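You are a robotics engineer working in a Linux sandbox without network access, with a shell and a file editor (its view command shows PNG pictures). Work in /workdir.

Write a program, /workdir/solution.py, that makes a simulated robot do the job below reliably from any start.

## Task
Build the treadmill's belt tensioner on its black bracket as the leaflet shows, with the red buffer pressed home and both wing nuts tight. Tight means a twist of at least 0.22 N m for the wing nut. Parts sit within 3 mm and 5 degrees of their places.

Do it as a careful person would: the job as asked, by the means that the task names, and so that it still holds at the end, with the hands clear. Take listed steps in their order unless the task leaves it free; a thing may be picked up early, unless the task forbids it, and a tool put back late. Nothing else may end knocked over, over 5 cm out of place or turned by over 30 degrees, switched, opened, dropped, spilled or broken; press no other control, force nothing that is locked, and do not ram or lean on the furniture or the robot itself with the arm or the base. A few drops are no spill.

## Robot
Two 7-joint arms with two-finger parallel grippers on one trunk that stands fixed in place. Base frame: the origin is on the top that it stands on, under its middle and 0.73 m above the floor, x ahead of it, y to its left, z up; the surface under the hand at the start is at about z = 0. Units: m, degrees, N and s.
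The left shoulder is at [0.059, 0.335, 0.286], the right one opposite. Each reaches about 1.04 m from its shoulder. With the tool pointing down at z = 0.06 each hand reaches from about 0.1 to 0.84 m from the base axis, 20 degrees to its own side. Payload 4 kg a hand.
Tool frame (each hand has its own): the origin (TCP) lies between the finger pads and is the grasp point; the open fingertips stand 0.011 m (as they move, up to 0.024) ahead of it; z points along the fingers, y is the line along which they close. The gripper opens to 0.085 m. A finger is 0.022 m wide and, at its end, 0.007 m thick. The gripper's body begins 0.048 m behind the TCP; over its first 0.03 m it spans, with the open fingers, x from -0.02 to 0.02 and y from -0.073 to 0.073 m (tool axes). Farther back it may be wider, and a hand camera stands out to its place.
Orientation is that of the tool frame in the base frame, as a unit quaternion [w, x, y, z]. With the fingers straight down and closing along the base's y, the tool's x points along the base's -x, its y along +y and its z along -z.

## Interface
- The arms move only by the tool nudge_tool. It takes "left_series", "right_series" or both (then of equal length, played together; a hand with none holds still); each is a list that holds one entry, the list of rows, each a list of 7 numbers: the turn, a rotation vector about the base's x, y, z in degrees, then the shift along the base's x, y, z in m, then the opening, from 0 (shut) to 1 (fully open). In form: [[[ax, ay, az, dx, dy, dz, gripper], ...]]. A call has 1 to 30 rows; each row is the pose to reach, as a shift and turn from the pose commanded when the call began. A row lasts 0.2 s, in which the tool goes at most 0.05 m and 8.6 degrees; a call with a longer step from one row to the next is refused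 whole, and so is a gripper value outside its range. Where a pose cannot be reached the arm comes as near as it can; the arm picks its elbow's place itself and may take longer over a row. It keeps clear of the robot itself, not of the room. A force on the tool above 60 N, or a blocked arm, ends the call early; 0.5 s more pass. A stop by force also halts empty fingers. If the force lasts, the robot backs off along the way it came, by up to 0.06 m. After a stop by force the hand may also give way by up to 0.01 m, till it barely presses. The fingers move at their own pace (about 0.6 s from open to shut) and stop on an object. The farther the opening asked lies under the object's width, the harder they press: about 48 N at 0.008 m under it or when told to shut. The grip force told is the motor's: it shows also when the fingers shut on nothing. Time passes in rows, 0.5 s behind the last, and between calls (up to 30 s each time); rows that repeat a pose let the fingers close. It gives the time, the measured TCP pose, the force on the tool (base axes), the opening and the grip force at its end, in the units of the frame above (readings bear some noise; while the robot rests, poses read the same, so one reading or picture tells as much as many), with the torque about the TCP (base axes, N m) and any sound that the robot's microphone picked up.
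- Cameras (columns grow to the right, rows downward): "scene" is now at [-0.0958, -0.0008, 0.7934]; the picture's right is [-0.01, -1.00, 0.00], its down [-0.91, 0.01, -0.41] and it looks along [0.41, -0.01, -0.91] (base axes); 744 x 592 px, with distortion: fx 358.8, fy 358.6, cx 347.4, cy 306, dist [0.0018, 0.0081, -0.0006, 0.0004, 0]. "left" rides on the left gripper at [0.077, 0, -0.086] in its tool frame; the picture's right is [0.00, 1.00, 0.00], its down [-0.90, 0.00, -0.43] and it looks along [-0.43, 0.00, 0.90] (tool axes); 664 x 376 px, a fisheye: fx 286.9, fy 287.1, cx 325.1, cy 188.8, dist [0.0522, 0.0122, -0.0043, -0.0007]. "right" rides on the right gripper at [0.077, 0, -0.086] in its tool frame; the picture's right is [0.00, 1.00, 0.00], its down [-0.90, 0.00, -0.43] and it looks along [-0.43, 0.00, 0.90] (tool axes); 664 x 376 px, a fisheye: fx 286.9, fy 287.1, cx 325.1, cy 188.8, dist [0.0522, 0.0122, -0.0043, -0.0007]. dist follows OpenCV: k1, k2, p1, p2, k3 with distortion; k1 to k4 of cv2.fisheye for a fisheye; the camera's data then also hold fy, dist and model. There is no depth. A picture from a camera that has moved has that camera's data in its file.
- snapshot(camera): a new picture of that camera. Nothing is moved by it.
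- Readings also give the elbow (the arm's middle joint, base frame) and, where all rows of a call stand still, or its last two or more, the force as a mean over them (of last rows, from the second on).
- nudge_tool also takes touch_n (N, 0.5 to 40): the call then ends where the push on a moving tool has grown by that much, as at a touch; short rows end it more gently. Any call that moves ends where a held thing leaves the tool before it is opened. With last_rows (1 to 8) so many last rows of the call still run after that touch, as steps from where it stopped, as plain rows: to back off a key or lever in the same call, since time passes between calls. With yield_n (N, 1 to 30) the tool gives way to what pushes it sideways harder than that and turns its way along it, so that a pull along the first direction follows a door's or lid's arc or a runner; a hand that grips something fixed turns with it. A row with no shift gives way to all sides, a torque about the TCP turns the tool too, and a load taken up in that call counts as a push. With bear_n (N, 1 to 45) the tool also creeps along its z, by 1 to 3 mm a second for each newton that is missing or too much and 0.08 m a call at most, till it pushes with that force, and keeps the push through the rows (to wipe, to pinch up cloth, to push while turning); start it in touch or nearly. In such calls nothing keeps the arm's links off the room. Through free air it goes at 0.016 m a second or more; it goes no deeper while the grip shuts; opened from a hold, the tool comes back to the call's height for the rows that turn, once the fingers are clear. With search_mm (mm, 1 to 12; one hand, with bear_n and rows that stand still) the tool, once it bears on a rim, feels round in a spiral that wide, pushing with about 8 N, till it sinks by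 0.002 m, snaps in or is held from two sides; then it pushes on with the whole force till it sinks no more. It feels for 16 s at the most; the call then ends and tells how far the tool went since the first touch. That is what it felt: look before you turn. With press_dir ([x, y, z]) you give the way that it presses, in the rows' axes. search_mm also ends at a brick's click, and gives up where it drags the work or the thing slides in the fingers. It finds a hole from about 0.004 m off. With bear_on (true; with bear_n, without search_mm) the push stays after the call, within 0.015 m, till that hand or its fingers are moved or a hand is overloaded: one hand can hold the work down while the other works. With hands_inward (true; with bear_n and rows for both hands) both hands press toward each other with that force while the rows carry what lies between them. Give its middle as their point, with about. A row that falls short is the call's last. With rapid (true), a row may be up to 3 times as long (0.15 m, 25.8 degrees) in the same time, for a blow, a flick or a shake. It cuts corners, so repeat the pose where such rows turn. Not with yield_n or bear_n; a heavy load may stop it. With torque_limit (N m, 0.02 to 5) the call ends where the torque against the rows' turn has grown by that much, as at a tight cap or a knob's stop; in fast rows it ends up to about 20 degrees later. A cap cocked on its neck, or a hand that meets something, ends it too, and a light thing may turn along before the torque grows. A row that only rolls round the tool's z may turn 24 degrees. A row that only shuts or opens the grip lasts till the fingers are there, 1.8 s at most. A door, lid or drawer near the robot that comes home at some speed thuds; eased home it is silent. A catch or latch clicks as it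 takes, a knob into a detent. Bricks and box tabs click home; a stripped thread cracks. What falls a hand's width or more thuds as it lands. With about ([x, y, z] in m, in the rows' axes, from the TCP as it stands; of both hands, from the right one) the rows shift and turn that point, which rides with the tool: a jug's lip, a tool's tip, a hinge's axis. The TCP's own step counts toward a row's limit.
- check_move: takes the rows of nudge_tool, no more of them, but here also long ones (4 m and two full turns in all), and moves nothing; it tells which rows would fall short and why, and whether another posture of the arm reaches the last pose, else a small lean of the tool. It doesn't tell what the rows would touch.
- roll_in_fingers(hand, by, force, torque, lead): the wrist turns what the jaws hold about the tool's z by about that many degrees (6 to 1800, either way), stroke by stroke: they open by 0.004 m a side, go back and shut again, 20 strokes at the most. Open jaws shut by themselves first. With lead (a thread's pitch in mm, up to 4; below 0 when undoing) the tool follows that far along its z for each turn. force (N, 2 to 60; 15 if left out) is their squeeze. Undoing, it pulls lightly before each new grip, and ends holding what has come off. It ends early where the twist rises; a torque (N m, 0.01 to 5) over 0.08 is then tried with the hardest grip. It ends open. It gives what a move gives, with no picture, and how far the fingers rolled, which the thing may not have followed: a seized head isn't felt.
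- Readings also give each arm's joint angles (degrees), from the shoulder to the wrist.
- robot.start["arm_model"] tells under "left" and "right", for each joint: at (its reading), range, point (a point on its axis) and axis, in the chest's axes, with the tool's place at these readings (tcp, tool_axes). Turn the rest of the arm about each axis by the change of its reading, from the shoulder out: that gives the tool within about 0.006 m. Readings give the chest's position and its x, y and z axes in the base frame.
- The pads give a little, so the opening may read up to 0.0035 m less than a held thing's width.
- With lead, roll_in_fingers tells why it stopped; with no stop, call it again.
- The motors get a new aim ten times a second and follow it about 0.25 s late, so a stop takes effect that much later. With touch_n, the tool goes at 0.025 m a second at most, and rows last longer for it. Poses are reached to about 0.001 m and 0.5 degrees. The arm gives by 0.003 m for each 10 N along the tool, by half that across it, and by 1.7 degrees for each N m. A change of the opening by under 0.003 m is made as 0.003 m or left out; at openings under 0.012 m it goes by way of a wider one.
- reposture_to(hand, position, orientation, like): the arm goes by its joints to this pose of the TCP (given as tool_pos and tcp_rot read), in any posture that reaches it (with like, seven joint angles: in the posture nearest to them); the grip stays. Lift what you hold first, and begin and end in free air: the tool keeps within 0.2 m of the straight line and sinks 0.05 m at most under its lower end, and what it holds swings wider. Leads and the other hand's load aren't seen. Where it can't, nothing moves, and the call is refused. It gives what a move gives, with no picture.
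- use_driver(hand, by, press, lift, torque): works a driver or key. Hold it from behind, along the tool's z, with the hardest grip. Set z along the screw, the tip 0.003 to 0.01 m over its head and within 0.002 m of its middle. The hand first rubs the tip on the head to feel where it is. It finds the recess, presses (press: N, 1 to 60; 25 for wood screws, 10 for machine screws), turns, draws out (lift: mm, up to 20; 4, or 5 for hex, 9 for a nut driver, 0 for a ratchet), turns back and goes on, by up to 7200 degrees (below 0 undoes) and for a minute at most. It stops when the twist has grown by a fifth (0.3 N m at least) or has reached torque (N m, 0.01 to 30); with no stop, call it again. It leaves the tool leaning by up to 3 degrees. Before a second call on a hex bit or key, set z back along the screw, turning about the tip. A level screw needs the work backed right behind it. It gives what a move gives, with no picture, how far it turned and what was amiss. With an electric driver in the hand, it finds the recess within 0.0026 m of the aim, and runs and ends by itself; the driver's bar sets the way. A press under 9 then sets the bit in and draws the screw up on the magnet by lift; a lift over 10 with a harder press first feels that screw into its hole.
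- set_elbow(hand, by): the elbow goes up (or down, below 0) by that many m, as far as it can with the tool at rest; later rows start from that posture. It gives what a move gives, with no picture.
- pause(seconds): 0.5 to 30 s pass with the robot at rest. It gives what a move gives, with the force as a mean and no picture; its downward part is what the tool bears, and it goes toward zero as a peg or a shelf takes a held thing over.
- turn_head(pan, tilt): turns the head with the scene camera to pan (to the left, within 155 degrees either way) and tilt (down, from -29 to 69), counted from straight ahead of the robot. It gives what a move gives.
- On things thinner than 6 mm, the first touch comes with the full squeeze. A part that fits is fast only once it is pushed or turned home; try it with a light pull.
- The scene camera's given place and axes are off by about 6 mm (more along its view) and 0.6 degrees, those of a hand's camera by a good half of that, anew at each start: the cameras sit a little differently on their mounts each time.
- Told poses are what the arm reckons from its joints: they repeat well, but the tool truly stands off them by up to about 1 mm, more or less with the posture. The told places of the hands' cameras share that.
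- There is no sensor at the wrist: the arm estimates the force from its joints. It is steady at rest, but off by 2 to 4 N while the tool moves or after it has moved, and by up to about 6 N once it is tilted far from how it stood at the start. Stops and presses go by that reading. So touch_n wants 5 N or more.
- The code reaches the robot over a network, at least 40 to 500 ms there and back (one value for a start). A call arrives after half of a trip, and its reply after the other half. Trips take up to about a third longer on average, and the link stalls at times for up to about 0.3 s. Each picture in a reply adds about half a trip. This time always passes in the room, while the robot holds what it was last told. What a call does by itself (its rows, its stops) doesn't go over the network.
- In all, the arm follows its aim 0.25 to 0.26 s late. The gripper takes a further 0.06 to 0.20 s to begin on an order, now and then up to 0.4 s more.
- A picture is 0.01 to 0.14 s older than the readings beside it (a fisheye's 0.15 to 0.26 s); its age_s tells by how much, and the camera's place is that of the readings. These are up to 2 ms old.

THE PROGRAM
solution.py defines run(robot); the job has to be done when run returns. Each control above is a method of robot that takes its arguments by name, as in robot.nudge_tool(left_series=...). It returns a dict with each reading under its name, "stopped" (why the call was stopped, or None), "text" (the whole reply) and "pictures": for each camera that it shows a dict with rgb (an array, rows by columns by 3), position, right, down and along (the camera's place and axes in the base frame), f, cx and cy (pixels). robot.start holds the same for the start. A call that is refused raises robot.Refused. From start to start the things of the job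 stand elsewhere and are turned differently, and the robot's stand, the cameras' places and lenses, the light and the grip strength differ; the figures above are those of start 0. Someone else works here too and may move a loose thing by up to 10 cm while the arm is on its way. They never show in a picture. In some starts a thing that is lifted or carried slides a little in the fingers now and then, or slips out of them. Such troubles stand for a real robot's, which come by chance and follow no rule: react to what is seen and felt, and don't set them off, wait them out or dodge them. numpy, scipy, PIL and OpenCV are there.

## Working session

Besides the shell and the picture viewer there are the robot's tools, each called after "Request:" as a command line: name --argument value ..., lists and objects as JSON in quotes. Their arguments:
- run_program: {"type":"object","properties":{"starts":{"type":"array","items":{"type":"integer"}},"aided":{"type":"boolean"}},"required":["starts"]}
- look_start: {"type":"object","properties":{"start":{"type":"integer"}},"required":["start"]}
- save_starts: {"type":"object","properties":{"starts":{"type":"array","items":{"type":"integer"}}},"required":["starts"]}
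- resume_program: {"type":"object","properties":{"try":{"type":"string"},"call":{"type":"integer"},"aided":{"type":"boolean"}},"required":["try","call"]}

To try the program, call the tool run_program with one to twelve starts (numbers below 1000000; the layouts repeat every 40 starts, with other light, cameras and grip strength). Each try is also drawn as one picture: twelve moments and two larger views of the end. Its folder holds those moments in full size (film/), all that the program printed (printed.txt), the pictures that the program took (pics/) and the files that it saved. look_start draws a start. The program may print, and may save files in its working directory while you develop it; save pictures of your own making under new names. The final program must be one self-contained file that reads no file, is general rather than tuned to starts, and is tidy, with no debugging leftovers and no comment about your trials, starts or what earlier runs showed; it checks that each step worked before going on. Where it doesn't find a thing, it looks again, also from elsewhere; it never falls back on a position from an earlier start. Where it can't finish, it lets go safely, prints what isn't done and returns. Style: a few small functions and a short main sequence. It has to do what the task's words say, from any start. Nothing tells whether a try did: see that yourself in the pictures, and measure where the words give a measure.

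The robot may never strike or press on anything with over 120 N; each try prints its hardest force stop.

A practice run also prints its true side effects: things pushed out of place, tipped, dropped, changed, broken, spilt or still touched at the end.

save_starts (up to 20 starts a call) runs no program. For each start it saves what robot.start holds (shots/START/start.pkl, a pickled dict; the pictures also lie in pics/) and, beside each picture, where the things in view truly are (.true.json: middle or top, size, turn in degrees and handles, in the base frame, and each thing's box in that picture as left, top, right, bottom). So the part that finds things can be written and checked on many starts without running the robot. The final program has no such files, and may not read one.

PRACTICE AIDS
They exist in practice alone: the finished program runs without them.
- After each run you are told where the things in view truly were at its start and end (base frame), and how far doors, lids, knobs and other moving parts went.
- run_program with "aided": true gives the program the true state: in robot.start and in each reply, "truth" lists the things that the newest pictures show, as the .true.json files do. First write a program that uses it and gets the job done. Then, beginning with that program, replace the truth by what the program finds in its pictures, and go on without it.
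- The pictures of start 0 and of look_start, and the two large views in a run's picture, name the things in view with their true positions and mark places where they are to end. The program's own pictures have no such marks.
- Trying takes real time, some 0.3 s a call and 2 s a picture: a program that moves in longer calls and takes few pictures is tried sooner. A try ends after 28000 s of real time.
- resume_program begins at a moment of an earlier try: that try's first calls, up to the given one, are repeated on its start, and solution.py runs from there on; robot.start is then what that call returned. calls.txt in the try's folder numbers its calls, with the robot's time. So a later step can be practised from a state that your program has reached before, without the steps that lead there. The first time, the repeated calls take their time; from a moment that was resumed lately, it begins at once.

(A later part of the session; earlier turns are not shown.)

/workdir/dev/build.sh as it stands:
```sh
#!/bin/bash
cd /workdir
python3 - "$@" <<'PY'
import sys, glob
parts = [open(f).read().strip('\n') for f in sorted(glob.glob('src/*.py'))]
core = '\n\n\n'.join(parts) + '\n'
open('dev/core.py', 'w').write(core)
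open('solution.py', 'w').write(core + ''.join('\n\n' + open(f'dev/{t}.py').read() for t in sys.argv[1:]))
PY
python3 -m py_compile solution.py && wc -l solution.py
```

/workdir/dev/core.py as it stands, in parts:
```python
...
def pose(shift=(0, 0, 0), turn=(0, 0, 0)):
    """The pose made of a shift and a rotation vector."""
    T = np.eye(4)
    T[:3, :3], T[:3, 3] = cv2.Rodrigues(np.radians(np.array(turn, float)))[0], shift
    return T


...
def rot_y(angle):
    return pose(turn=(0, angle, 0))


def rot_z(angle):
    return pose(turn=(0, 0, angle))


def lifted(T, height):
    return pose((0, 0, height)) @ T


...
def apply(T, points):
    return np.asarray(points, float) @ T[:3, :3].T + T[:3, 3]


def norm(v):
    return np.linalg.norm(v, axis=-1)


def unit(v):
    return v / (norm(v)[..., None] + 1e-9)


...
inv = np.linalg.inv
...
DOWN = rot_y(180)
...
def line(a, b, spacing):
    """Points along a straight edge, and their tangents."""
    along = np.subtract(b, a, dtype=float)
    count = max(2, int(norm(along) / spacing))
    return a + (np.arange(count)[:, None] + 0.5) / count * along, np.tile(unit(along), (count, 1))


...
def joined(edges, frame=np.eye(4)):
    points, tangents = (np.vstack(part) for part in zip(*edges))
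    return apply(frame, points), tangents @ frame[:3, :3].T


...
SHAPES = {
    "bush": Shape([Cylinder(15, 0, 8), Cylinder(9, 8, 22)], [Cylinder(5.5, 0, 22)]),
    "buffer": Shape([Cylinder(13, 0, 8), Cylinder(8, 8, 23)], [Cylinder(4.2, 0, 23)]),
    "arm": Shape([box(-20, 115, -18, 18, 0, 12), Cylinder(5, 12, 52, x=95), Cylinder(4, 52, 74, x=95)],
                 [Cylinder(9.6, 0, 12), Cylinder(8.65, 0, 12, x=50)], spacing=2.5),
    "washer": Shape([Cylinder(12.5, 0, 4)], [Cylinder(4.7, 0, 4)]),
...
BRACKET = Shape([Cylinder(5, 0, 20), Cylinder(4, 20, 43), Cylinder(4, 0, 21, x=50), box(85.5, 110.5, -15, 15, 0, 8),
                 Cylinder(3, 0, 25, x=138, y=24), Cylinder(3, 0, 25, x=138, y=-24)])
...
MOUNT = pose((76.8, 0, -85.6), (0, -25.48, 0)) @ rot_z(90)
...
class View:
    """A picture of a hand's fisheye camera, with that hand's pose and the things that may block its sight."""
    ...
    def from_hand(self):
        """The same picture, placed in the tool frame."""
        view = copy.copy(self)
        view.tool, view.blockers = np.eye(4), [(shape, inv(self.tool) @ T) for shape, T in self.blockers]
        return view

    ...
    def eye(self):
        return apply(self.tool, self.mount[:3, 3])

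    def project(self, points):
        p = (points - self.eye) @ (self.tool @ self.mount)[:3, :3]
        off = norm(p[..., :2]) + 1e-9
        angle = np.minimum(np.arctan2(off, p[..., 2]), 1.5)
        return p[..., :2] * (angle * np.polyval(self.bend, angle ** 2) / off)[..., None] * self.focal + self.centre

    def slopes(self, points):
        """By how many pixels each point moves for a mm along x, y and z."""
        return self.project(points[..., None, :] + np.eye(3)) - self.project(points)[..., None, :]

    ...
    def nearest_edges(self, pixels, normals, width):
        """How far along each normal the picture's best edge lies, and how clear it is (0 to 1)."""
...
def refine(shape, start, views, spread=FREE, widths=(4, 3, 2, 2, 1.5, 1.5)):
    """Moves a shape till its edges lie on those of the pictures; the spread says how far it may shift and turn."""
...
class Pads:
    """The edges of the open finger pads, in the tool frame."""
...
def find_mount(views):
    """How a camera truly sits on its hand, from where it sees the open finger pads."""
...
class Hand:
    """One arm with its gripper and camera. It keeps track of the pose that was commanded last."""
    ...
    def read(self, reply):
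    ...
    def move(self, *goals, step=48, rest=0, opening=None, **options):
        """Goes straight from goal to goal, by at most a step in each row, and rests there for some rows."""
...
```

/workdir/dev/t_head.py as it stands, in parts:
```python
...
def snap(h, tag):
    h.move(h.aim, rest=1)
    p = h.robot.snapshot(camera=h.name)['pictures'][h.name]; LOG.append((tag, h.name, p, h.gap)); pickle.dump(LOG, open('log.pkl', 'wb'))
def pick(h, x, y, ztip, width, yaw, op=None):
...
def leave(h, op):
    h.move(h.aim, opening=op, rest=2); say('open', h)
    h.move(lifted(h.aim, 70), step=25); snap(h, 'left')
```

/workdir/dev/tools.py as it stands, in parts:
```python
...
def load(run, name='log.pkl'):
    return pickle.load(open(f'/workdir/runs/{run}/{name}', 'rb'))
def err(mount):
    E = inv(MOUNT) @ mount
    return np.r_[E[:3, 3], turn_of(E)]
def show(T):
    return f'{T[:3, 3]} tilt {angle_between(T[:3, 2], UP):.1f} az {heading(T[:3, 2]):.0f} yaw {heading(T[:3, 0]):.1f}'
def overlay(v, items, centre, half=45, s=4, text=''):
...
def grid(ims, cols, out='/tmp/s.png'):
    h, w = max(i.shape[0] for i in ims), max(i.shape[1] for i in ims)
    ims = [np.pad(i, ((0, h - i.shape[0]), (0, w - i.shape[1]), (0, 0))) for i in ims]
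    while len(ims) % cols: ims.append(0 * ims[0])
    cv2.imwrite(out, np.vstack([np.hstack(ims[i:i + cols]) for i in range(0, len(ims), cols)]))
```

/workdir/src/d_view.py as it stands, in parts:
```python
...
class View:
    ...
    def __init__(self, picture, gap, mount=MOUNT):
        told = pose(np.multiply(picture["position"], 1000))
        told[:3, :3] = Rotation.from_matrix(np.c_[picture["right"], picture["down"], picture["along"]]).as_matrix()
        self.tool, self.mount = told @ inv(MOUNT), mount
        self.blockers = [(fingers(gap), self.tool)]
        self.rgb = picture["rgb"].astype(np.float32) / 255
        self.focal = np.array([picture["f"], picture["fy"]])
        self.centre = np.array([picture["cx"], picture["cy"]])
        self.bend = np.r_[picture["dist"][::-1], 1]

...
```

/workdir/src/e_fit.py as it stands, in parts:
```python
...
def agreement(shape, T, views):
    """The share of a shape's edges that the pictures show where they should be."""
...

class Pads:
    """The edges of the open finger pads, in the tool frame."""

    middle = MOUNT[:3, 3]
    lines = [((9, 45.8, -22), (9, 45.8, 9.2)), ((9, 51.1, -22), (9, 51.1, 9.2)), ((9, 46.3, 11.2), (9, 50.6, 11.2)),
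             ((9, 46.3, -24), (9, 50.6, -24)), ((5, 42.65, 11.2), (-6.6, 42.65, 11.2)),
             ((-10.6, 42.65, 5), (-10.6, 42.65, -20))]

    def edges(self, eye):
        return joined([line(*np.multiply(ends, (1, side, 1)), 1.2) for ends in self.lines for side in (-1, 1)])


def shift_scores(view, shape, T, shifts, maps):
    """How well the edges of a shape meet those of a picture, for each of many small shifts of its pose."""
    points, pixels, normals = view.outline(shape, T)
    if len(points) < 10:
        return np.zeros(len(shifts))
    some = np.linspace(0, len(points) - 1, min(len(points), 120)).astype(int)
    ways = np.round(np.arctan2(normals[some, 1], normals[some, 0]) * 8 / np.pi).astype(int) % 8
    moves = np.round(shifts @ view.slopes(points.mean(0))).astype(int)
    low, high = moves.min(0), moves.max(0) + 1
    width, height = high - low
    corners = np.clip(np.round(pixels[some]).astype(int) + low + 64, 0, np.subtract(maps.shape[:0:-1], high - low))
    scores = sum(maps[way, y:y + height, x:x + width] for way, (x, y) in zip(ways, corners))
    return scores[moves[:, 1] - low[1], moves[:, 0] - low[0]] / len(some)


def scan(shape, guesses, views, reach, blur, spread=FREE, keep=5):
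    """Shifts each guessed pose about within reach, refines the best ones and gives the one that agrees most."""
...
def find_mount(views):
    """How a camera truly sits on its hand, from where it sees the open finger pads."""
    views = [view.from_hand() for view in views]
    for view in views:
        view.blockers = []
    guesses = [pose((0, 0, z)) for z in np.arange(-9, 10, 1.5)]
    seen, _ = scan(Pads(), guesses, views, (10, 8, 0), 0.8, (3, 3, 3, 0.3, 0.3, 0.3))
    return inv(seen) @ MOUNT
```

View /tmp/s.png

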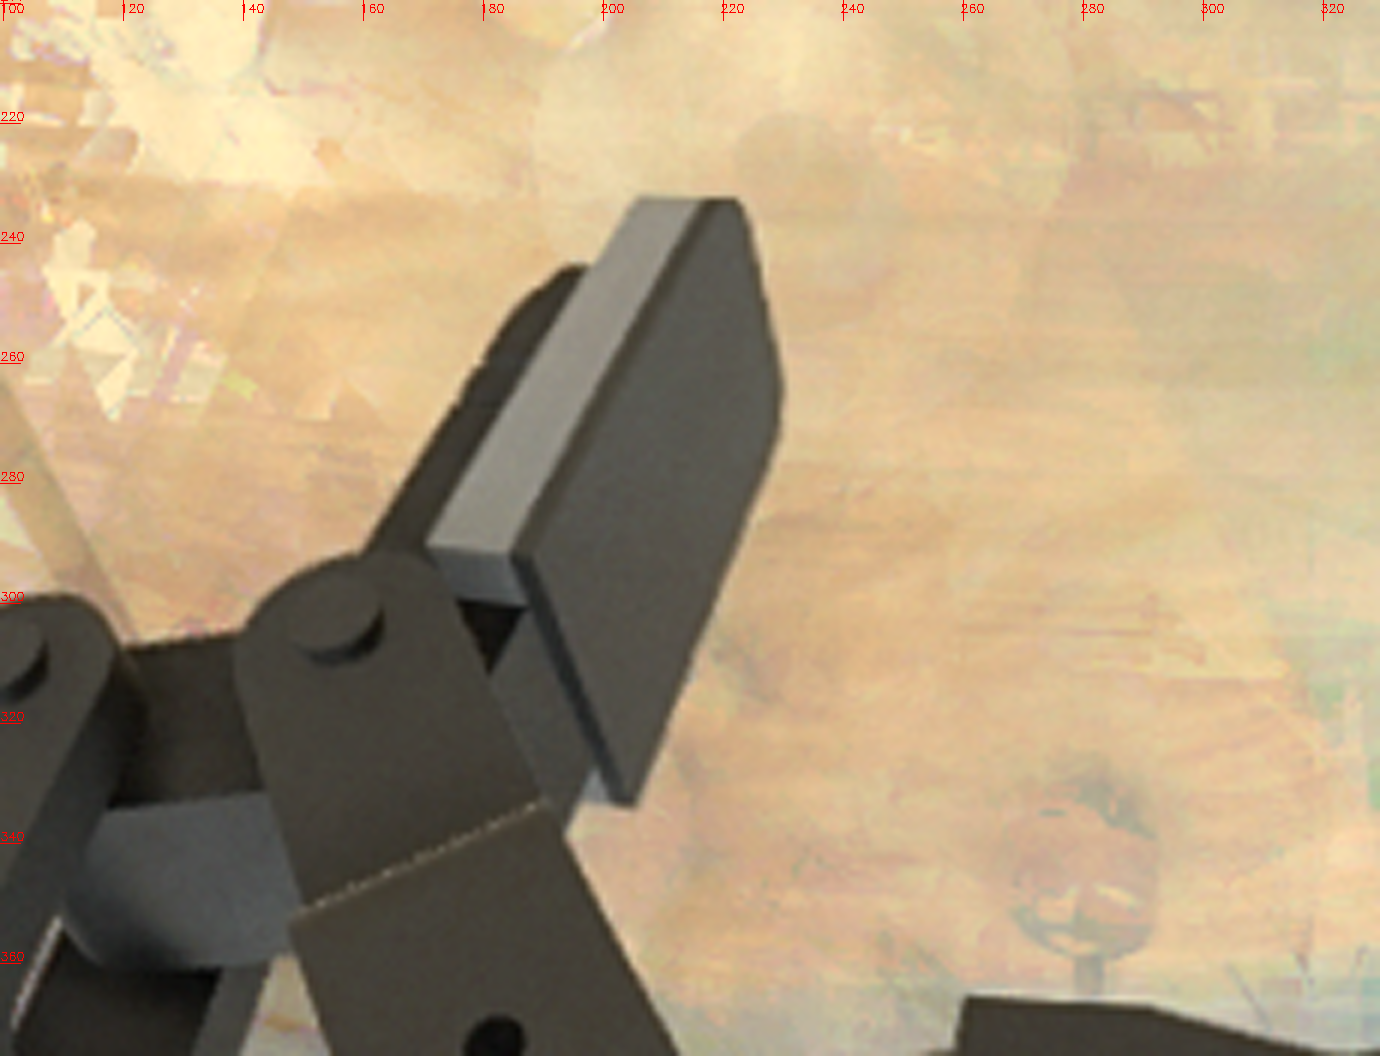

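```bash
cd /workdir; cat > dev/cal5.py <<'EOF'
from tools import *
import core
def ray(v, uv):
    m = (np.array(uv, float) - v.centre) / v.focal; d = norm(m); th = d.copy()
    for _ in range(10): th = d / np.polyval(v.bend, th ** 2)
    return np.concatenate([m * (np.sin(th) / d)[..., None], np.cos(th)[..., None]], -1) @ (v.tool @ v.mount)[:3, :3].T
L = load('005_start2'); v = View(L[3][2]['pictures']['left'], 85.3, pickle.load(open('/tmp/m2.pkl', 'rb'))).from_hand()
spec = [((207, 232.3), (221, 232.3), 2, 11), ((223.5, 236), (229, 259), 1, -42.65), ((228, 274), (206.5, 330), 1, -42.65), ((176, 267.5), (162.5, 288), 0, 7), ((123, 307), (138, 305), 0, 7),
        ((195.5, 342), (209, 369), 0, 19.5), ((263, 365.7), (288, 367.2), 2, -52), ((197, 246), (172, 288), 0, 9), ((216, 234.5), (186, 289), 0, 9), ((173, 290.7), (183, 291.5), 0, 9), ((205, 234), (199.5, 242), 0, 9)][:10]
lines = []
for a, b, ax, val in spec:
    r = ray(v, [a, b]); lines.append(v.eye + r * ((val - v.eye[ax]) / r[:, ax])[:, None])
lines = np.array(lines) * (1, -1, 1); print(lines.reshape(-1, 6))
V = []
for i in range(40):
    s = pickle.load(open(f'../shots/{i}/start.pkl', 'rb'))
    for h in ('left', 'right'):
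        v = View(s['pictures'][h], 85.3).from_hand(); v.blockers = []; V.append(v)
Pads.lines = lines
M = [find_mount([v]) for v in V]
E = np.array([err(m) for m in M]); print(E.mean(0), E.std(0))
def pts(lines, counts):
    t = [(np.arange(n) + .5)[:, None] / n for n in counts]
    P = np.vstack([a + k * (b - a) for (a, b), k in zip(lines, t)]); T = np.vstack([np.tile(unit(b - a), (n, 1)) for (a, b), n in zip(lines, counts)])
    return np.vstack([P, P * (1, -1, 1)]), np.vstack([T, T * (1, -1, 1)])
counts = [max(4, int(norm(b - a) / 1.2)) for a, b in lines]
l0 = lines.copy()
for it in range(8):
    H = np.zeros((480 + lines.size,) * 2); g = np.zeros(len(H)); meds = []
    P, T = pts(lines, counts); dP = np.array([pts(lines + 0.1 * e.reshape(lines.shape), counts)[0] - P for e in np.eye(lines.size)]) / 0.1
    for k, v in enumerate(V):
        v.mount = MOUNT @ pose(E[k, :3], E[k, 3:]); uv = v.project(P); al = unit(v.project(P + .1 * T) - uv); n = np.c_[-al[:, 1], al[:, 0]]
        off, cl = v.nearest_edges(uv, n, 2); cl = cl * (uv[:, 1] < 372); w = cl / (1 + (off / 0.4) ** 2) * 4
        pull = (v.slopes(P) * n[:, None]).sum(2); Jl = (dP * pull).sum(2).T; Jm = []
        for e in np.eye(6) * 0.05:
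            v.mount = MOUNT @ pose((E[k] + e)[:3], (E[k] + e)[3:]); Jm.append(((v.project(P) - uv) * n).sum(1) / 0.05)
        J = np.c_[np.transpose(Jm), Jl]; idx = np.r_[6 * k:6 * k + 6, 480:len(H)]
        H[np.ix_(idx, idx)] += J.T * w @ J; g[idx] += J.T * w @ off; meds.append(np.median(np.abs(off[cl > 0.3])))
    pr = np.r_[np.tile([1 / 2.5 ** 2] * 3 + [1 / .25 ** 2] * 3, 80), np.ones(lines.size) / 5 ** 2]
    x0 = np.r_[E.ravel(), (lines - l0).ravel()]
    for j in (1, 2): pr[480 + 6 * j + 1] = pr[480 + 6 * j + 4] = 1e4
    H += np.diag(pr); g -= pr * x0
    for j, (a, b) in enumerate(lines):
        for e in (0, 3):
            s = slice(480 + 6 * j + e, 480 + 6 * j + e + 3); H[s, s] += 100 * np.outer(unit(b - a), unit(b - a))
    d = np.linalg.solve(H, g); E += d[:480].reshape(80, 6); lines = lines + d[480:].reshape(lines.shape)
    print(it, np.percentile(meds, [50, 90, 100]), E.mean(0), E.std(0))
print(lines.reshape(-1, 6)); print(E[[0, 4]]); print(np.round(meds, 2)); np.save('lines.npy', lines)
EOF
dev/py cal5.py
```

```text
[[  8.94  50.22  11.     9.2   43.72  11.  ]
 [  7.8   42.65  10.35  -4.93  42.65  10.74]
 [ -9.6   42.65   5.97  -9.96  42.65 -24.5 ]
 [  7.    55.74 -10.32   7.    56.09 -21.49]
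 [  7.    66.6  -32.52   7.    61.38 -30.59]
 [ 19.5   29.33 -49.06  19.5   24.04 -55.48]
 [ 17.15  13.2  -52.    17.13   7.71 -52.  ]
 [  9.    50.89   1.07   9.    50.92 -22.84]
 [  9.    45.54   9.55   9.    45.66 -22.61]
 [  9.    49.99 -24.     9.    46.26 -23.87]]
[-0.04  0.2  -0.07 -0.08  0.05 -0.02] [2.39 2.   4.22 0.08 0.12 0.13]
0 [0.26 0.34 0.43] [-0.16 -0.01  0.   -0.    0.1  -0.04] [2.41 1.99 4.22 0.17 0.17 0.15]
1 [0.11 0.16 0.54] [-0.19 -0.01  0.03 -0.    0.11 -0.05] [2.38 1.94 4.19 0.18 0.19 0.16]
2 [0.09 0.15 0.63] [-0.2   0.    0.04 -0.    0.12 -0.05] [2.35 1.91 4.19 0.17 0.2  0.16]
3 [0.09 0.15 0.55] [-0.2   0.    0.04 -0.    0.12 -0.05] [2.34 1.9  4.19 0.17 0.2  0.16]
4 [0.09 0.15 0.48] [-0.21  0.01  0.05 -0.    0.12 -0.05] [2.33 1.89 4.2  0.17 0.2  0.17]
5 [0.09 0.16 0.44] [-0.21  0.01  0.05 -0.    0.12 -0.05] [2.33 1.89 4.2  0.17 0.2  0.17]
6 [0.09 0.16 0.39] [-0.21  0.01  0.05 -0.    0.12 -0.05] [2.33 1.89 4.19 0.17 0.2  0.17]
7 [0.09 0.16 0.36] [-0.21  0.    0.05 -0.    0.12 -0.05] [2.33 1.89 4.19 0.17 0.2  0.17]
[[ 10.66  50.22   9.3   10.29  43.73   9.77]
 [  7.83  42.65  11.47  -4.91  42.65  11.5 ]
 [-10.3   42.65   5.98 -10.45  42.65 -24.5 ]
 [  7.72  55.79 -10.12   7.83  55.77 -21.38]
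 [  8.18  66.3  -33.25   8.13  61.1  -31.28]
 [ 17.59  29.17 -48.94  17.75  23.76 -55.28]
 [ 11.25  13.36 -48.32  11.75   7.81 -48.59]
 [ 11.62  49.16   1.06  11.81  49.   -22.84]
 [ 11.72  43.93   9.54  11.88  43.82 -22.62]
 [ 11.98  49.81 -26.5   11.76  46.09 -26.18]]
[[-0.42  4.77  6.46  0.25  0.42  0.7 ]
 [ 0.6   0.76  1.63 -0.1  -0.32 -0.04]]
[0.34 0.11 0.09 0.07 0.09 0.1  0.11 0.14 0.08 0.16 0.11 0.08 0.1  0.09 0.3  0.09 0.14 0.11 0.12 0.12 0.16 0.09 0.36 0.1  0.08 0.08 0.11 0.07 0.11 0.08 0.08 0.08 0.09
 0.12 0.09 0.1  0.08 0.08 0.09 0.07 0.1  0.2  0.07 0.07 0.08 0.08 0.18 0.15 0.08 0.08 0.1  0.07 0.09 0.1  0.09 0.14 0.14 0.06 0.07 0.11 0.08 0.16 0.1  0.14 0.1  0.07
 0.08 0.08 0.11 0.09 0.09 0.08 0.08 0.07 0.16 0.09 0.08 0.07 0.12 0.1 ]
```

```bash
cd /workdir; python3 - <<'EOF'
s = open('/workdir/src/e_fit.py').read()
s = s.replace("for z in np.arange(-9, 10, 1.5)]", "for z in np.arange(-13, 14)]").replace("(10, 8, 0), 0.8, (3, 3, 3, 0.3, 0.3, 0.3))", "(10, 8, 0), 0.8, (4, 3, 4, 0.25, 0.25, 0.25))")
open('/workdir/src/e_fit.py', 'w').write(s)
s = open('/workdir/src/d_view.py').read()
s = s.replace('np.array([picture["cx"], picture["cy"]])', 'np.array([picture["cx"], picture["cy"]]) - 0.5')
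open('/workdir/src/d_view.py', 'w').write(s)
s = open('/workdir/dev/cal5.py').read()
s = s.replace("Pads.lines = lines", "lines = np.load('lines.npy'); Pads.lines = lines").replace("np.save('lines.npy', lines)", "np.save('lines2.npy', lines); np.save('E80.npy', E); print(E[np.array(meds) > 0.17], np.nonzero(np.array(meds) > 0.17))")
open('/workdir/dev/cal5.py', 'w').write(s)
EOF
dev/build.sh; dev/py cal5.py | tail -n +11
```

```text
508 solution.py
[-0.19 -0.2  -0.08  0.02  0.02 -0.04] [2.37 1.81 4.14 0.06 0.11 0.12]
0 [0.1  0.16 1.1 ] [-0.24 -0.02  0.01  0.    0.04 -0.05] [2.34 1.77 4.13 0.14 0.18 0.14]
1 [0.09 0.15 0.92] [-0.25 -0.02  0.01  0.    0.04 -0.05] [2.32 1.76 4.13 0.16 0.19 0.15]
2 [0.09 0.14 0.82] [-0.26 -0.02  0.01  0.    0.04 -0.05] [2.32 1.76 4.13 0.17 0.2  0.16]
3 [0.09 0.14 0.76] [-0.26 -0.02  0.02  0.    0.04 -0.05] [2.32 1.76 4.13 0.17 0.2  0.16]
4 [0.09 0.15 0.66] [-0.26 -0.02  0.02  0.    0.04 -0.05] [2.31 1.76 4.13 0.17 0.2  0.16]
5 [0.09 0.15 0.61] [-0.26 -0.02  0.02  0.    0.04 -0.05] [2.31 1.76 4.13 0.17 0.2  0.16]
6 [0.09 0.14 0.53] [-0.26 -0.02  0.02  0.    0.04 -0.05] [2.31 1.76 4.12 0.17 0.2  0.16]
7 [0.09 0.15 0.43] [-0.26 -0.02  0.02  0.    0.04 -0.05] [2.31 1.76 4.12 0.17 0.2  0.17]
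[[ 10.77  50.17   8.73  10.08  43.75   9.71]
 [  7.83  42.65  11.43  -4.91  42.65  11.47]
 [-10.56  42.65   5.98 -10.68  42.65 -24.5 ]
 [  7.49  55.79 -10.12   7.57  55.81 -21.38]
 [  7.89  66.33 -33.2    7.91  61.1  -31.29]
 [ 17.29  29.15 -48.95  17.52  23.74 -55.29]
 [ 10.76  13.3  -48.14  11.36   7.76 -48.47]
 [ 11.34  49.19   1.06  11.51  49.06 -22.84]
 [ 11.49  43.91   9.54  11.58  43.88 -22.63]
 [ 11.9   49.8  -26.64  11.45  46.11 -26.09]]
[[-0.59  4.67  6.73  0.17  0.32  0.53]
 [ 0.59  0.81  1.74 -0.09 -0.4  -0.03]]
[0.43 0.11 0.09 0.08 0.09 0.09 0.07 0.14 0.07 0.07 0.11 0.08 0.11 0.09 0.07 0.08 0.13 0.11 0.12 0.11 0.16 0.09 0.07 0.09 0.07 0.08 0.11 0.07 0.11 0.08 0.08 0.08 0.09
 0.13 0.09 0.11 0.08 0.08 0.09 0.07 0.09 0.21 0.07 0.07 0.08 0.08 0.17 0.15 0.07 0.08 0.1  0.07 0.08 0.1  0.09 0.15 0.15 0.06 0.07 0.11 0.08 0.16 0.1  0.14 0.1  0.07
 0.09 0.09 0.11 0.08 0.09 0.07 0.08 0.08 0.16 0.25 0.09 0.08 0.12 0.09]
[[-0.59  4.67  6.73  0.17  0.32  0.53]
 [-0.52 -0.34 -8.25  0.26 -0.1  -0.35]
 [-0.51  2.85 -2.78  0.39 -0.36  0.12]
 [ 1.44 -0.16 -6.44 -0.18  0.2  -0.3 ]] (array([ 0, 41, 46, 75]),)
```

```bash
cd /workdir; python3 - <<'EOF'
import numpy as np, re
l = np.load('/workdir/dev/lines2.npy').reshape(-1, 6)
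s = open('/workdir/src/e_fit.py').read()
a = s.index('class Pads:'); b = s.index('def shift_scores')
s = s[:a] + '''class OpenFingers:
    """Edges of the open gripper that its camera sees, in the tool frame."""

    middle = MOUNT[:3, 3]
    lines = [(10.8, 50.2, 8.7, 10.1, 43.75, 9.7), (7.8, 42.65, 11.45, -4.9, 42.65, 11.45),
             (-10.6, 42.65, 6, -10.65, 42.65, -24.5), (7.5, 55.8, -10.1, 7.55, 55.8, -21.4),
             (7.9, 66.3, -33.2, 7.9, 61.1, -31.3), (17.3, 29.15, -48.95, 17.5, 23.75, -55.3),
             (10.75, 13.3, -48.15, 11.35, 7.75, -48.45), (11.35, 49.2, 1, 11.5, 49.05, -22.8),
             (11.5, 43.9, 9.5, 11.6, 43.9, -22.6), (11.9, 49.8, -26.65, 11.45, 46.1, -26.1)]

    def edges(self, eye):
        return joined([line(*np.reshape(ends, (2, 3)) * (1, side, 1), 1) for ends in self.lines for side in (-1, 1)])


''' + s[b:]
s = s.replace('''    guesses = [pose((0, 0, z)) for z in np.arange(-13, 14)]
    seen, _ = scan(Pads(), guesses, views, (10, 8, 0), 0.8, (4, 3, 4, 0.25, 0.25, 0.25))''', '''    guesses = [pose((x, 0, z)) for x in range(-9, 10, 3) for z in range(-14, 15)]
    seen, _ = scan(OpenFingers(), guesses, views, (2, 8, 0), 1, (4, 3, 4, 0.25, 0.25, 0.25))''')
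open('/workdir/src/e_fit.py', 'w').write(s)
EOF
dev/build.sh; cat > /tmp/a.py <<'EOF'
from tools import *
E0 = np.load('E80.npy'); ims = []
for i in range(40):
    s = pickle.load(open(f'../shots/{i}/start.pkl', 'rb'))
    for k, h in enumerate(('left', 'right')):
        v = View(s['pictures'][h], 85.3); m = find_mount([v]); v = v.from_hand(); v.blockers = []; v.mount = m
        a = agreement(OpenFingers(), np.eye(4), [v]); d = err(m) - E0[2 * i + k]
        if np.abs(d[:3]).max() > 0.4 or a < 0.8 or i == 0:
            print(i, h, err(m), d, round(a, 2)); ims.append(overlay(v, [(OpenFingers(), np.eye(4))], (0, -45, -15), 100, 3, f'{i} {h}'))
grid(ims[:6], 3)
EOF
dev/py /tmp/a.py
```

```text
510 solution.py
0 left [ 0.65  3.13  4.94  0.02  0.14 -0.05] [ 1.25 -1.54 -1.79 -0.15 -0.18 -0.59] 0.88
0 right [ 0.27  1.54 -1.79 -0.07 -0.12 -0.12] [-0.09  0.19 -0.06  0.12  0.05  0.  ] 0.88
8 left [1.94 0.89 1.99 0.03 0.21 0.12] [ 0.45 -0.02 -0.01 -0.02 -0.2   0.06] 0.82
23 right [-3.5   2.47 -1.76  0.   -0.23 -0.25] [-0.42  0.02  0.01  0.01  0.19 -0.02] 0.82
37 right [ 2.83  0.65 -4.83 -0.   -0.1  -0.25] [ 1.4   0.8   1.6   0.17 -0.31  0.05] 0.89
38 left [-2.75 -4.7  -6.39  0.02  0.04 -0.18] [-0.04 -1.85  3.87 -0.   -0.01 -0.06] 0.89
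39 right [ 1.22 -2.11 -1.8  -0.13  0.24  0.03] [ 0.5   0.38 -0.08  0.23 -0.21  0.08] 0.87
```

View /tmp/s.png

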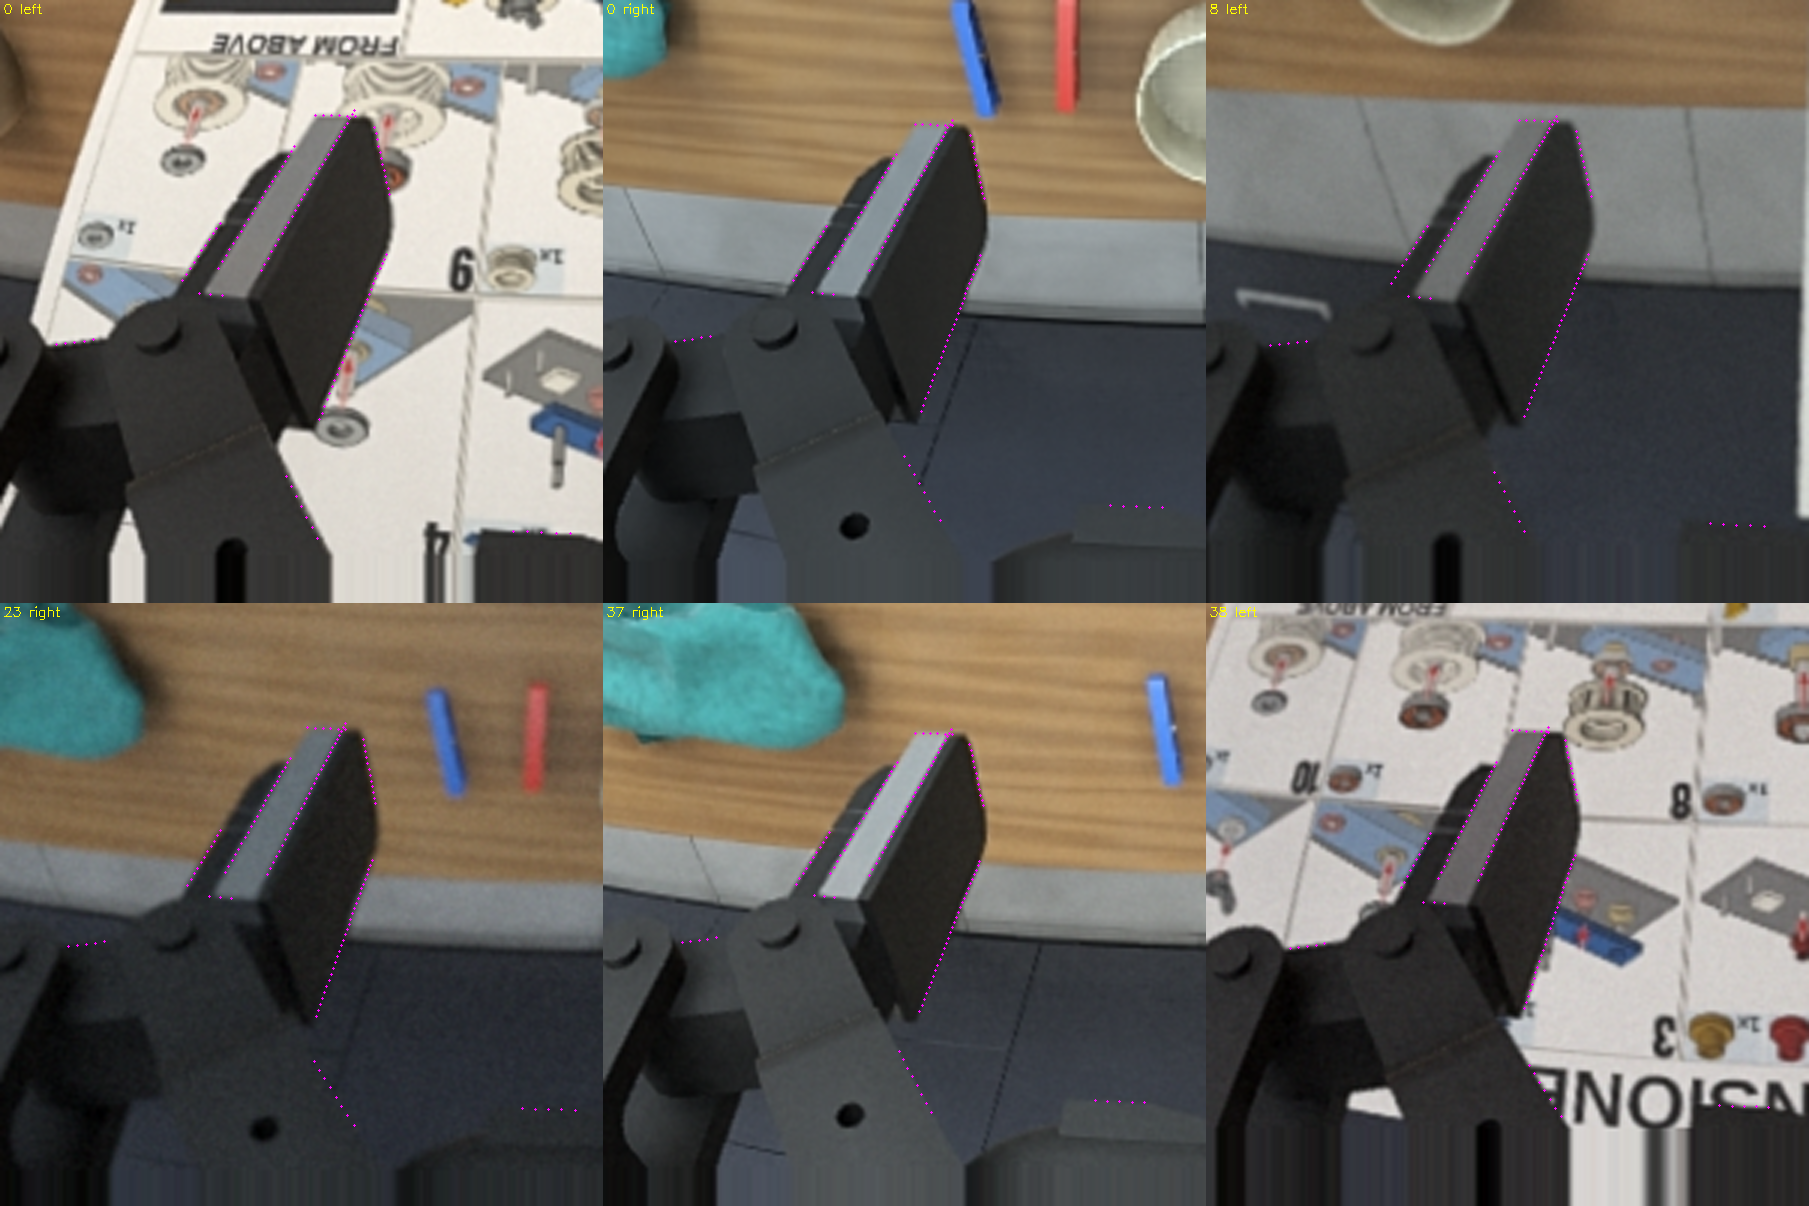

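```bash
cd /workdir; sed -i 's/Pads.lines = lines/OpenFingers.lines = lines.reshape(-1, 6)/; s/np.load(.lines.npy.)/np.load("lines2.npy")/; s/lines2.npy., lines/lines3.npy'"'"', lines/' dev/cal5.py; dev/py cal5.py | tail -n +19 | head -14; cat > /tmp/a.py <<'EOF'
from tools import *
L = load('005_start2'); V = [View(l[2]['pictures'][l[0]], 85.3) for l in L if l[0] == 'left']
m = find_mount(V[:6]); print(err(m)); pickle.dump(m, open('/tmp/m2.pkl', 'wb'))
A = [View(l[2], l[3], m) for l in load('008_start2')]; B = [View(l[2], l[3], m) for l in load('009_start2')]
ims = []
def f(name, shape, T, views, spread, c=None, half=60):
    T = refine(shape, T, views, spread); print(name, show(T), round(agreement(shape, T, views), 2))
    ims.append(overlay(views[0], [(shape, T)], apply(T, shape.middle if c is None else c), half, 360 / (2 * half + 1), name)); return T
f('bush hover', SHAPES['bush'], pose((122, 10, 0)), A[:1], (3, 3, .1, .1, .1, 1), half=30)
f('bush held', SHAPES['bush'], pose((0, 0, 33.2)) @ DOWN, [A[1].from_hand()], (3, 3, .1, .1, .1, 1), half=45)
f('bracket', BRACKET, pose((250, 105, 17)) @ rot_z(-90), A[2:3], (3, 3, .1, .1, .1, 1), (40, 0, 20), half=120)
f('bush left', SHAPES['bush'], pose((250, 105, 17)), A[4:5], (3, 3, .1, .1, .1, 1), half=30)
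T = f('arm hover', SHAPES['arm'], pose((302, 349, 9)) @ rot_z(-144) @ pose((-47.5, 0, 0)), A[5:6], (3, 3, .1, .1, .1, 3), half=130)
G = inv(pose((300.1, 347.5, 33.8)) @ rot_z(-143.9) @ DOWN) @ T; print('exp', G[:3, 3])
for n, v in (('held', A[6]), ('over', B[0]), ('seated', B[1]), ('seatedA', A[8])):
    H = f('arm ' + n, SHAPES['arm'], G, [v.from_hand()], (3, 3, 3, 3, 8, 3), half=150); print('     world', show(v.tool @ H))
f('arm left', SHAPES['arm'], pose((250, 105, 33)) @ rot_z(-90) @ rot_y(5), [B[2]], (3, 3, 3, 3, 8, 3), half=130)
grid(ims, 5)
EOF
dev/py /tmp/a.py
```

```text
7 [0.09 0.14 0.21] [-0.23 -0.01  0.03  0.    0.04 -0.06] [2.34 1.77 3.96 0.16 0.2  0.15]
[[ 10.82  50.15   8.57  10.1   43.73   9.6 ]
 [  7.83  42.65  11.37  -4.91  42.65  11.42]
 [-10.58  42.65   5.98 -10.7   42.65 -24.5 ]
 [  7.47  55.79 -10.12   7.64  55.74 -21.38]
 [  7.76  66.36 -33.14   7.83  61.1  -31.28]
 [ 17.29  29.17 -48.99  17.37  23.75 -55.33]
 [ 10.72  13.29 -48.19  11.29   7.75 -48.5 ]
 [ 11.36  49.15   1.06  11.51  49.05 -22.84]
 [ 11.46  43.91   9.53  11.57  43.88 -22.63]
 [ 11.85  49.8  -26.67  11.44  46.09 -26.16]]
[[ 0.51  3.16  4.9   0.02  0.21 -0.08]
 [ 0.59  0.85  1.71 -0.1  -0.4  -0.03]]
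[0.08 0.11 0.1  0.08 0.09 0.1  0.07 0.14 0.08 0.07 0.11 0.08 0.11 0.09 0.08 0.08 0.14 0.11 0.12 0.11 0.16 0.09 0.07 0.09 0.07 0.08 0.11 0.07 0.11 0.08 0.08 0.08 0.09
[ 0.57  0.79  1.71 -0.1  -0.41 -0.04]
bush hover [123.31   9.5   -0.01] tilt 0.0 az -23 yaw -0.0 0.73
bush held [ 0.65  0.   33.2 ] tilt 180.0 az 138 yaw -180.0 0.68
bracket [250.58 105.19  16.98] tilt 0.0 az -103 yaw -89.9 0.71
bush left [251.02 104.04  17.  ] tilt 0.0 az -100 yaw 0.0 0.75
arm hover [340.78 377.29   8.96] tilt 0.0 az -127 yaw -144.3 0.66
exp [50.42 -0.1  24.84]
arm held [49.88  0.02 25.73] tilt 179.7 az 75 yaw -179.9 0.86
     world [340.97 376.55 108.53] tilt 0.2 az 5 yaw -144.1
arm over [49.52 -0.1  26.8 ] tilt 179.6 az -6 yaw 179.9 0.77
     world [250.47 104.83  82.59] tilt 0.4 az 86 yaw -90.1
arm seated [49.97 -0.37 24.98] tilt 178.6 az 156 yaw 179.9 0.82
     world [251.04 104.62  32.2 ] tilt 1.1 az -72 yaw -90.0
arm seatedA [49.81 -0.3  25.43] tilt 179.0 az 148 yaw 180.0 0.81
     world [250.58 104.78  32.61] tilt 4.4 az -84 yaw -89.6
arm left [250.43 103.84  31.31] tilt 4.2 az -84 yaw -89.5 0.82
```

View /tmp/s.png

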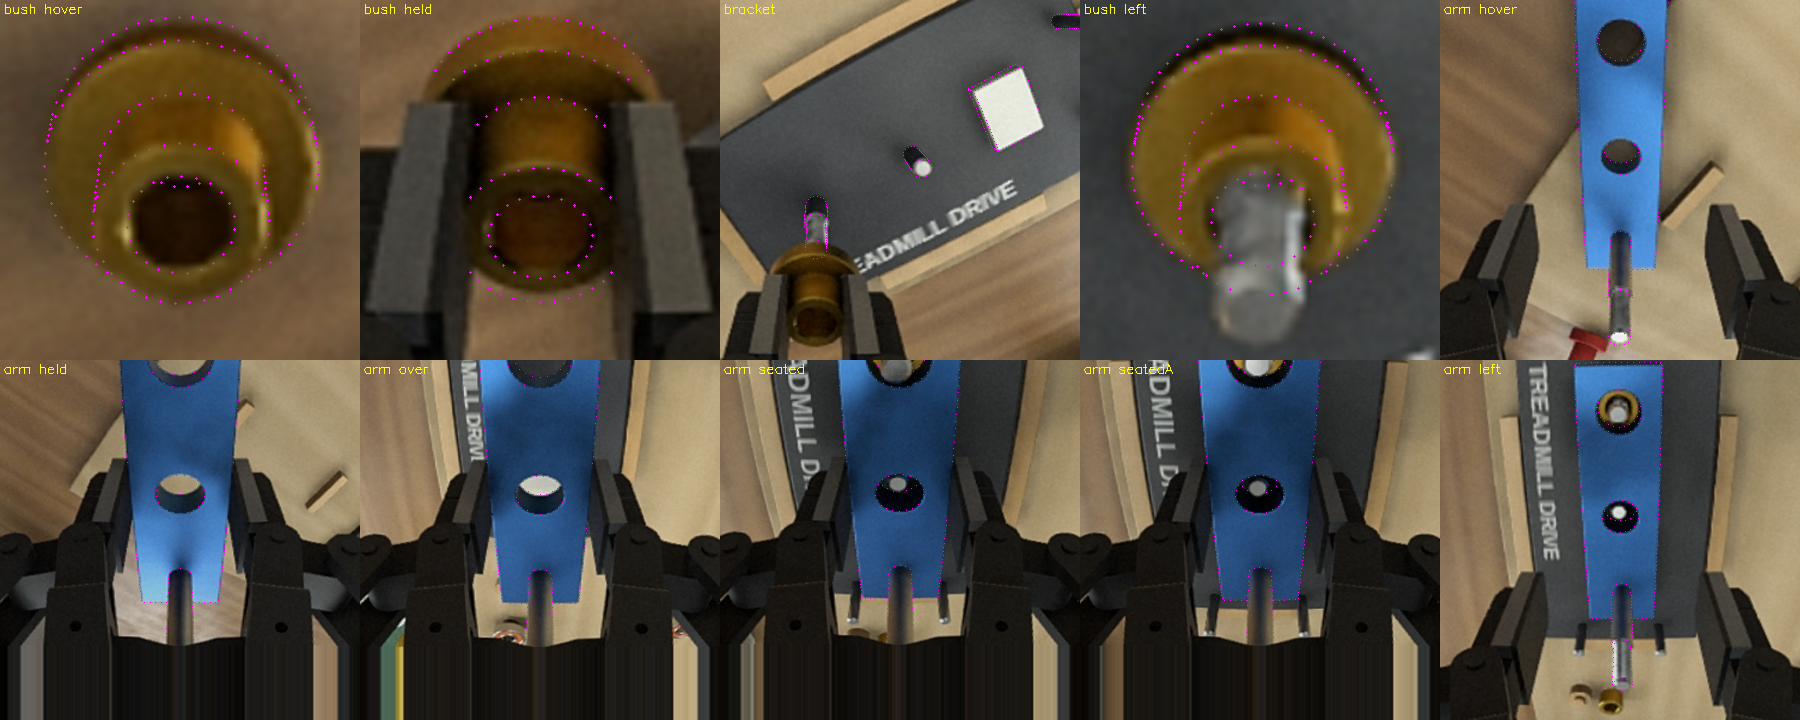

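```bash
cd /workdir; sed -n 27,36p runs/009_start2/calls.txt; cat > dev/t_p.py <<'EOF'
def run(robot):
    L = Hand(robot, 'left'); L.opening = 0
    for f in (8, 12, 18, 25):
        L.move(lifted(L.aim, -12), step=2, touch_n=f); say(f'push {f}', L)
        if L.pose[2, 3] < 51: break
    snap(L, 'pushed'); leave(L, 50)
    T = pick(L, 380, 200, 17.5, 25, 180); z = T[2, 3] - 17
    put(L, 250.6, 105, z + 60, z + 39, 180); leave(L, 35)
    T = pick(L, 370, 95, 11, 16, 90); z = T[2, 3] - 9
    put(L, 250.4, 105, z + 60, z + 53, 180); print('nut bottom', L.pose[2, 3] - z)
EOF
dev/build.sh t_head t_p
```

```text
27 45.6 s nudge_tool
28 46.6 s nudge_tool
29 50.5 s nudge_tool
30 51.5 s nudge_tool
31 51.6 s snapshot
32 53.2 s nudge_tool
33 54.2 s nudge_tool
34 58.3 s nudge_tool
35 59.3 s nudge_tool
36 60.7 s nudge_tool
554 solution.py
```

Request:
resume_program --try "009_start2" --call 34

```text
start 2: the program ran to its end; ended at 169 s after 86 calls; force stops 0; side effects: tn nut0 is still touched; picture: runs/010_start2/film.png
truly, at the start (base frame, m): pivot bush middle [0.122, 0.01, 0.011], turned -103.0 degrees; swing arm middle [0.302, 0.349, 0.046], turned -144.0 degrees; thick washer middle [0.38, 0.2, 0.019], turned -90.0 degrees; axle spacer middle [0.243, -0.11, 0.015], turned -101.0 degrees; ball bearing middle [0.22, -0.17, 0.022], turned -90.0 degrees; idler pulley middle [0.099, -0.138, 0.014], turned 43.0 degrees; ball bearing middle [0.385, -0.17, 0.022], turned -90.0 degrees; thick washer middle [0.38, -0.095, 0.019], turned -90.0 degrees; belt guide middle [0.133, -0.242, 0.009], turned 35.0 degrees; stop buffer middle [0.171, 0.284, 0.016], turned -107.0 degrees; wing nut middle [0.37, 0.095, 0.019], turned -90.0 degrees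; wing nut middle [0.419, -0.023, 0.017], turned 178.0 degrees; tensioner leaflet middle [0.6, 0.25, 0.133], turned -90.0 degrees; peg tin middle [0.61, -0.16, 0.02], turned -90.0 degrees; peg middle [0.59, -0.25, 0.008], turned -6.0 degrees; tensioner parts board middle [0.335, 0.05, 0.011], turned -90.0 degrees
truly, at the end (base frame, m): pivot bush middle [0.25, 0.105, 0.028], turned -97.0 degrees; swing arm middle [0.25, 0.055, 0.066], turned -90.0 degrees; thick washer middle [0.25, 0.105, 0.047], turned -90.0 degrees; axle spacer middle [0.243, -0.11, 0.015], turned -101.0 degrees; ball bearing middle [0.22, -0.17, 0.022], turned -90.0 degrees; idler pulley middle [0.099, -0.138, 0.014], turned 43.0 degrees; ball bearing middle [0.385, -0.17, 0.022], turned -90.0 degrees; thick washer middle [0.38, -0.095, 0.019], turned -90.0 degrees; belt guide middle [0.133, -0.242, 0.009], turned 35.0 degrees; stop buffer middle [0.171, 0.284, 0.016], turned -108.0 degrees; wing nut middle [0.25, 0.105, 0.06], turned 0.0 degrees; wing nut middle [0.417, -0.023, 0.017], turned 178.0 degrees; tensioner bracket middle [0.25, 0.05, 0.035], turned -90.0 degrees; tensioner parts board middle [0.335, 0.05, 0.011], turned -90.0 degrees; serviette middle [0.09, -0.723, 0.017], its own corners [[0.093, -0.654, 0.003], [0.021, -0.71, 0.001], [0.07, -0.859, 0.001], [0.17, -0.72, 0.001]], 34% lying open; tensioner leaflet middle [0.6, 0.25, 0.133], turned -90.0 degrees
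 hand): the force on the tool changed by as much as was asked; the c []
touch -1.8 -0.0 t 123.2 [249.3 105.7  69.8] yaw -179.5 F [-0.5 -0.9 -1. ] T [-0.05 -0.37 -0.12] gap 24.8 41.5 stop stopped in row 4 (left hand): the force on the tool changed by as much as was asked; the c []
touch -1.5 -0.9 t 125.7 [248.4 105.4  69.6] yaw 179.9 F [ 0.6 -0.1 -2.2] T [ 0.28 -0.21 -0.12] gap 24.8 41.9 stop stopped in row 4 (left hand): the force on the tool changed by as much as was asked; the c []
touch -0.9 -1.6 t 128.0 [248.1 105.4  69.7] yaw -179.9 F [-1.5  0.2 -2. ] T [ 0.19 -0.07 -0.1 ] gap 24.8 41.7 stop stopped in row 3 (left hand): the force on the tool changed by as much as was asked; the c []
touch 0.0 -1.8 t 130.3 [249.7 105.   69.8] yaw -180.0 F [-3.8  0.5  0.1] T [ 0.51 -0.38  0.05] gap 24.8 41.7 stop stopped in row 3 (left hand): the force on the tool changed by as much as was asked; the c []
touch 0.9 -1.5 t 132.7 [250.  104.9  69.7] yaw -180.0 F [-2.4 -0.9 -1.1] T [ 0.31 -0.26 -0.15] gap 24.8 42.0 stop stopped in row 4 (left hand): the force on the tool changed by as much as was asked; the c []
touch 1.6 -0.9 t 135.1 [250.  105.5  69.8] yaw 179.9 F [-4.   0.  -2.5] T [ 0.36 -0.15 -0.23] gap 24.8 42.0 stop stopped in row 3 (left hand): the force on the tool changed by as much as was asked; the c []
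open t 138.4 [250.  105.1  70. ] yaw 179.9 F [-1.2 -0.9 -2.5] T [ 0.22  0.   -0.23] gap 34.8 0.1 stop  []
down t 147.7 [370.4  94.4  34.9] yaw 90.2 F [-2.1  0.6 -1.7] T [-0.03 -0.25 -0.08] gap 34.8 0.1 stop  []
grip t 149.2 [370.4  94.4  35.1] yaw 90.2 F [-1.9  0.4 -1.4] T [-0.01 -0.27 -0.09] gap 15.9 42.1 stop  []
lift t 152.0 [370.7  94.4 135.5] yaw 90.2 F [-1.7  0.8 -1.6] T [-0.06 -0.18 -0.1 ] gap 15.9 42.0 stop  []
above t 158.8 [250.5 105.1  90.4] yaw -180.0 F [-1.9 -1.5 -3.7] T [ 0.21 -0.19 -0.05] gap 15.9 41.7 stop  []
touch 0.0 0.0 t 161.6 [250.6 105.1  85.8] yaw 179.9 F [-2.7 -1.2 -2.4] T [ 0.23 -0.38 -0.17] gap 15.9 41.9 stop stopped in row 5 (left hand): the force on the tool changed by as much as was asked; the c []
touch 0.9 0.0 t 164.0 [251.8 105.3  86.4] yaw 179.9 F [-0.5 -0.7 -2. ] T [ 0.1   0.02 -0.12] gap 15.9 41.5 stop stopped in row 4 (left hand): the force on the tool changed by as much as was asked; the c []
touch 0.4 0.8 t 167.3 [250.5 105.7  76.5] yaw 179.9 F [-1.7 -1.6 -2.3] T [ 0.23 -0.3  -0.11] gap 15.9 41.8 stop stopped in row 7 (left hand): the force on the tool changed by as much as was asked; the c []
nut bottom 50.18421271261792
```

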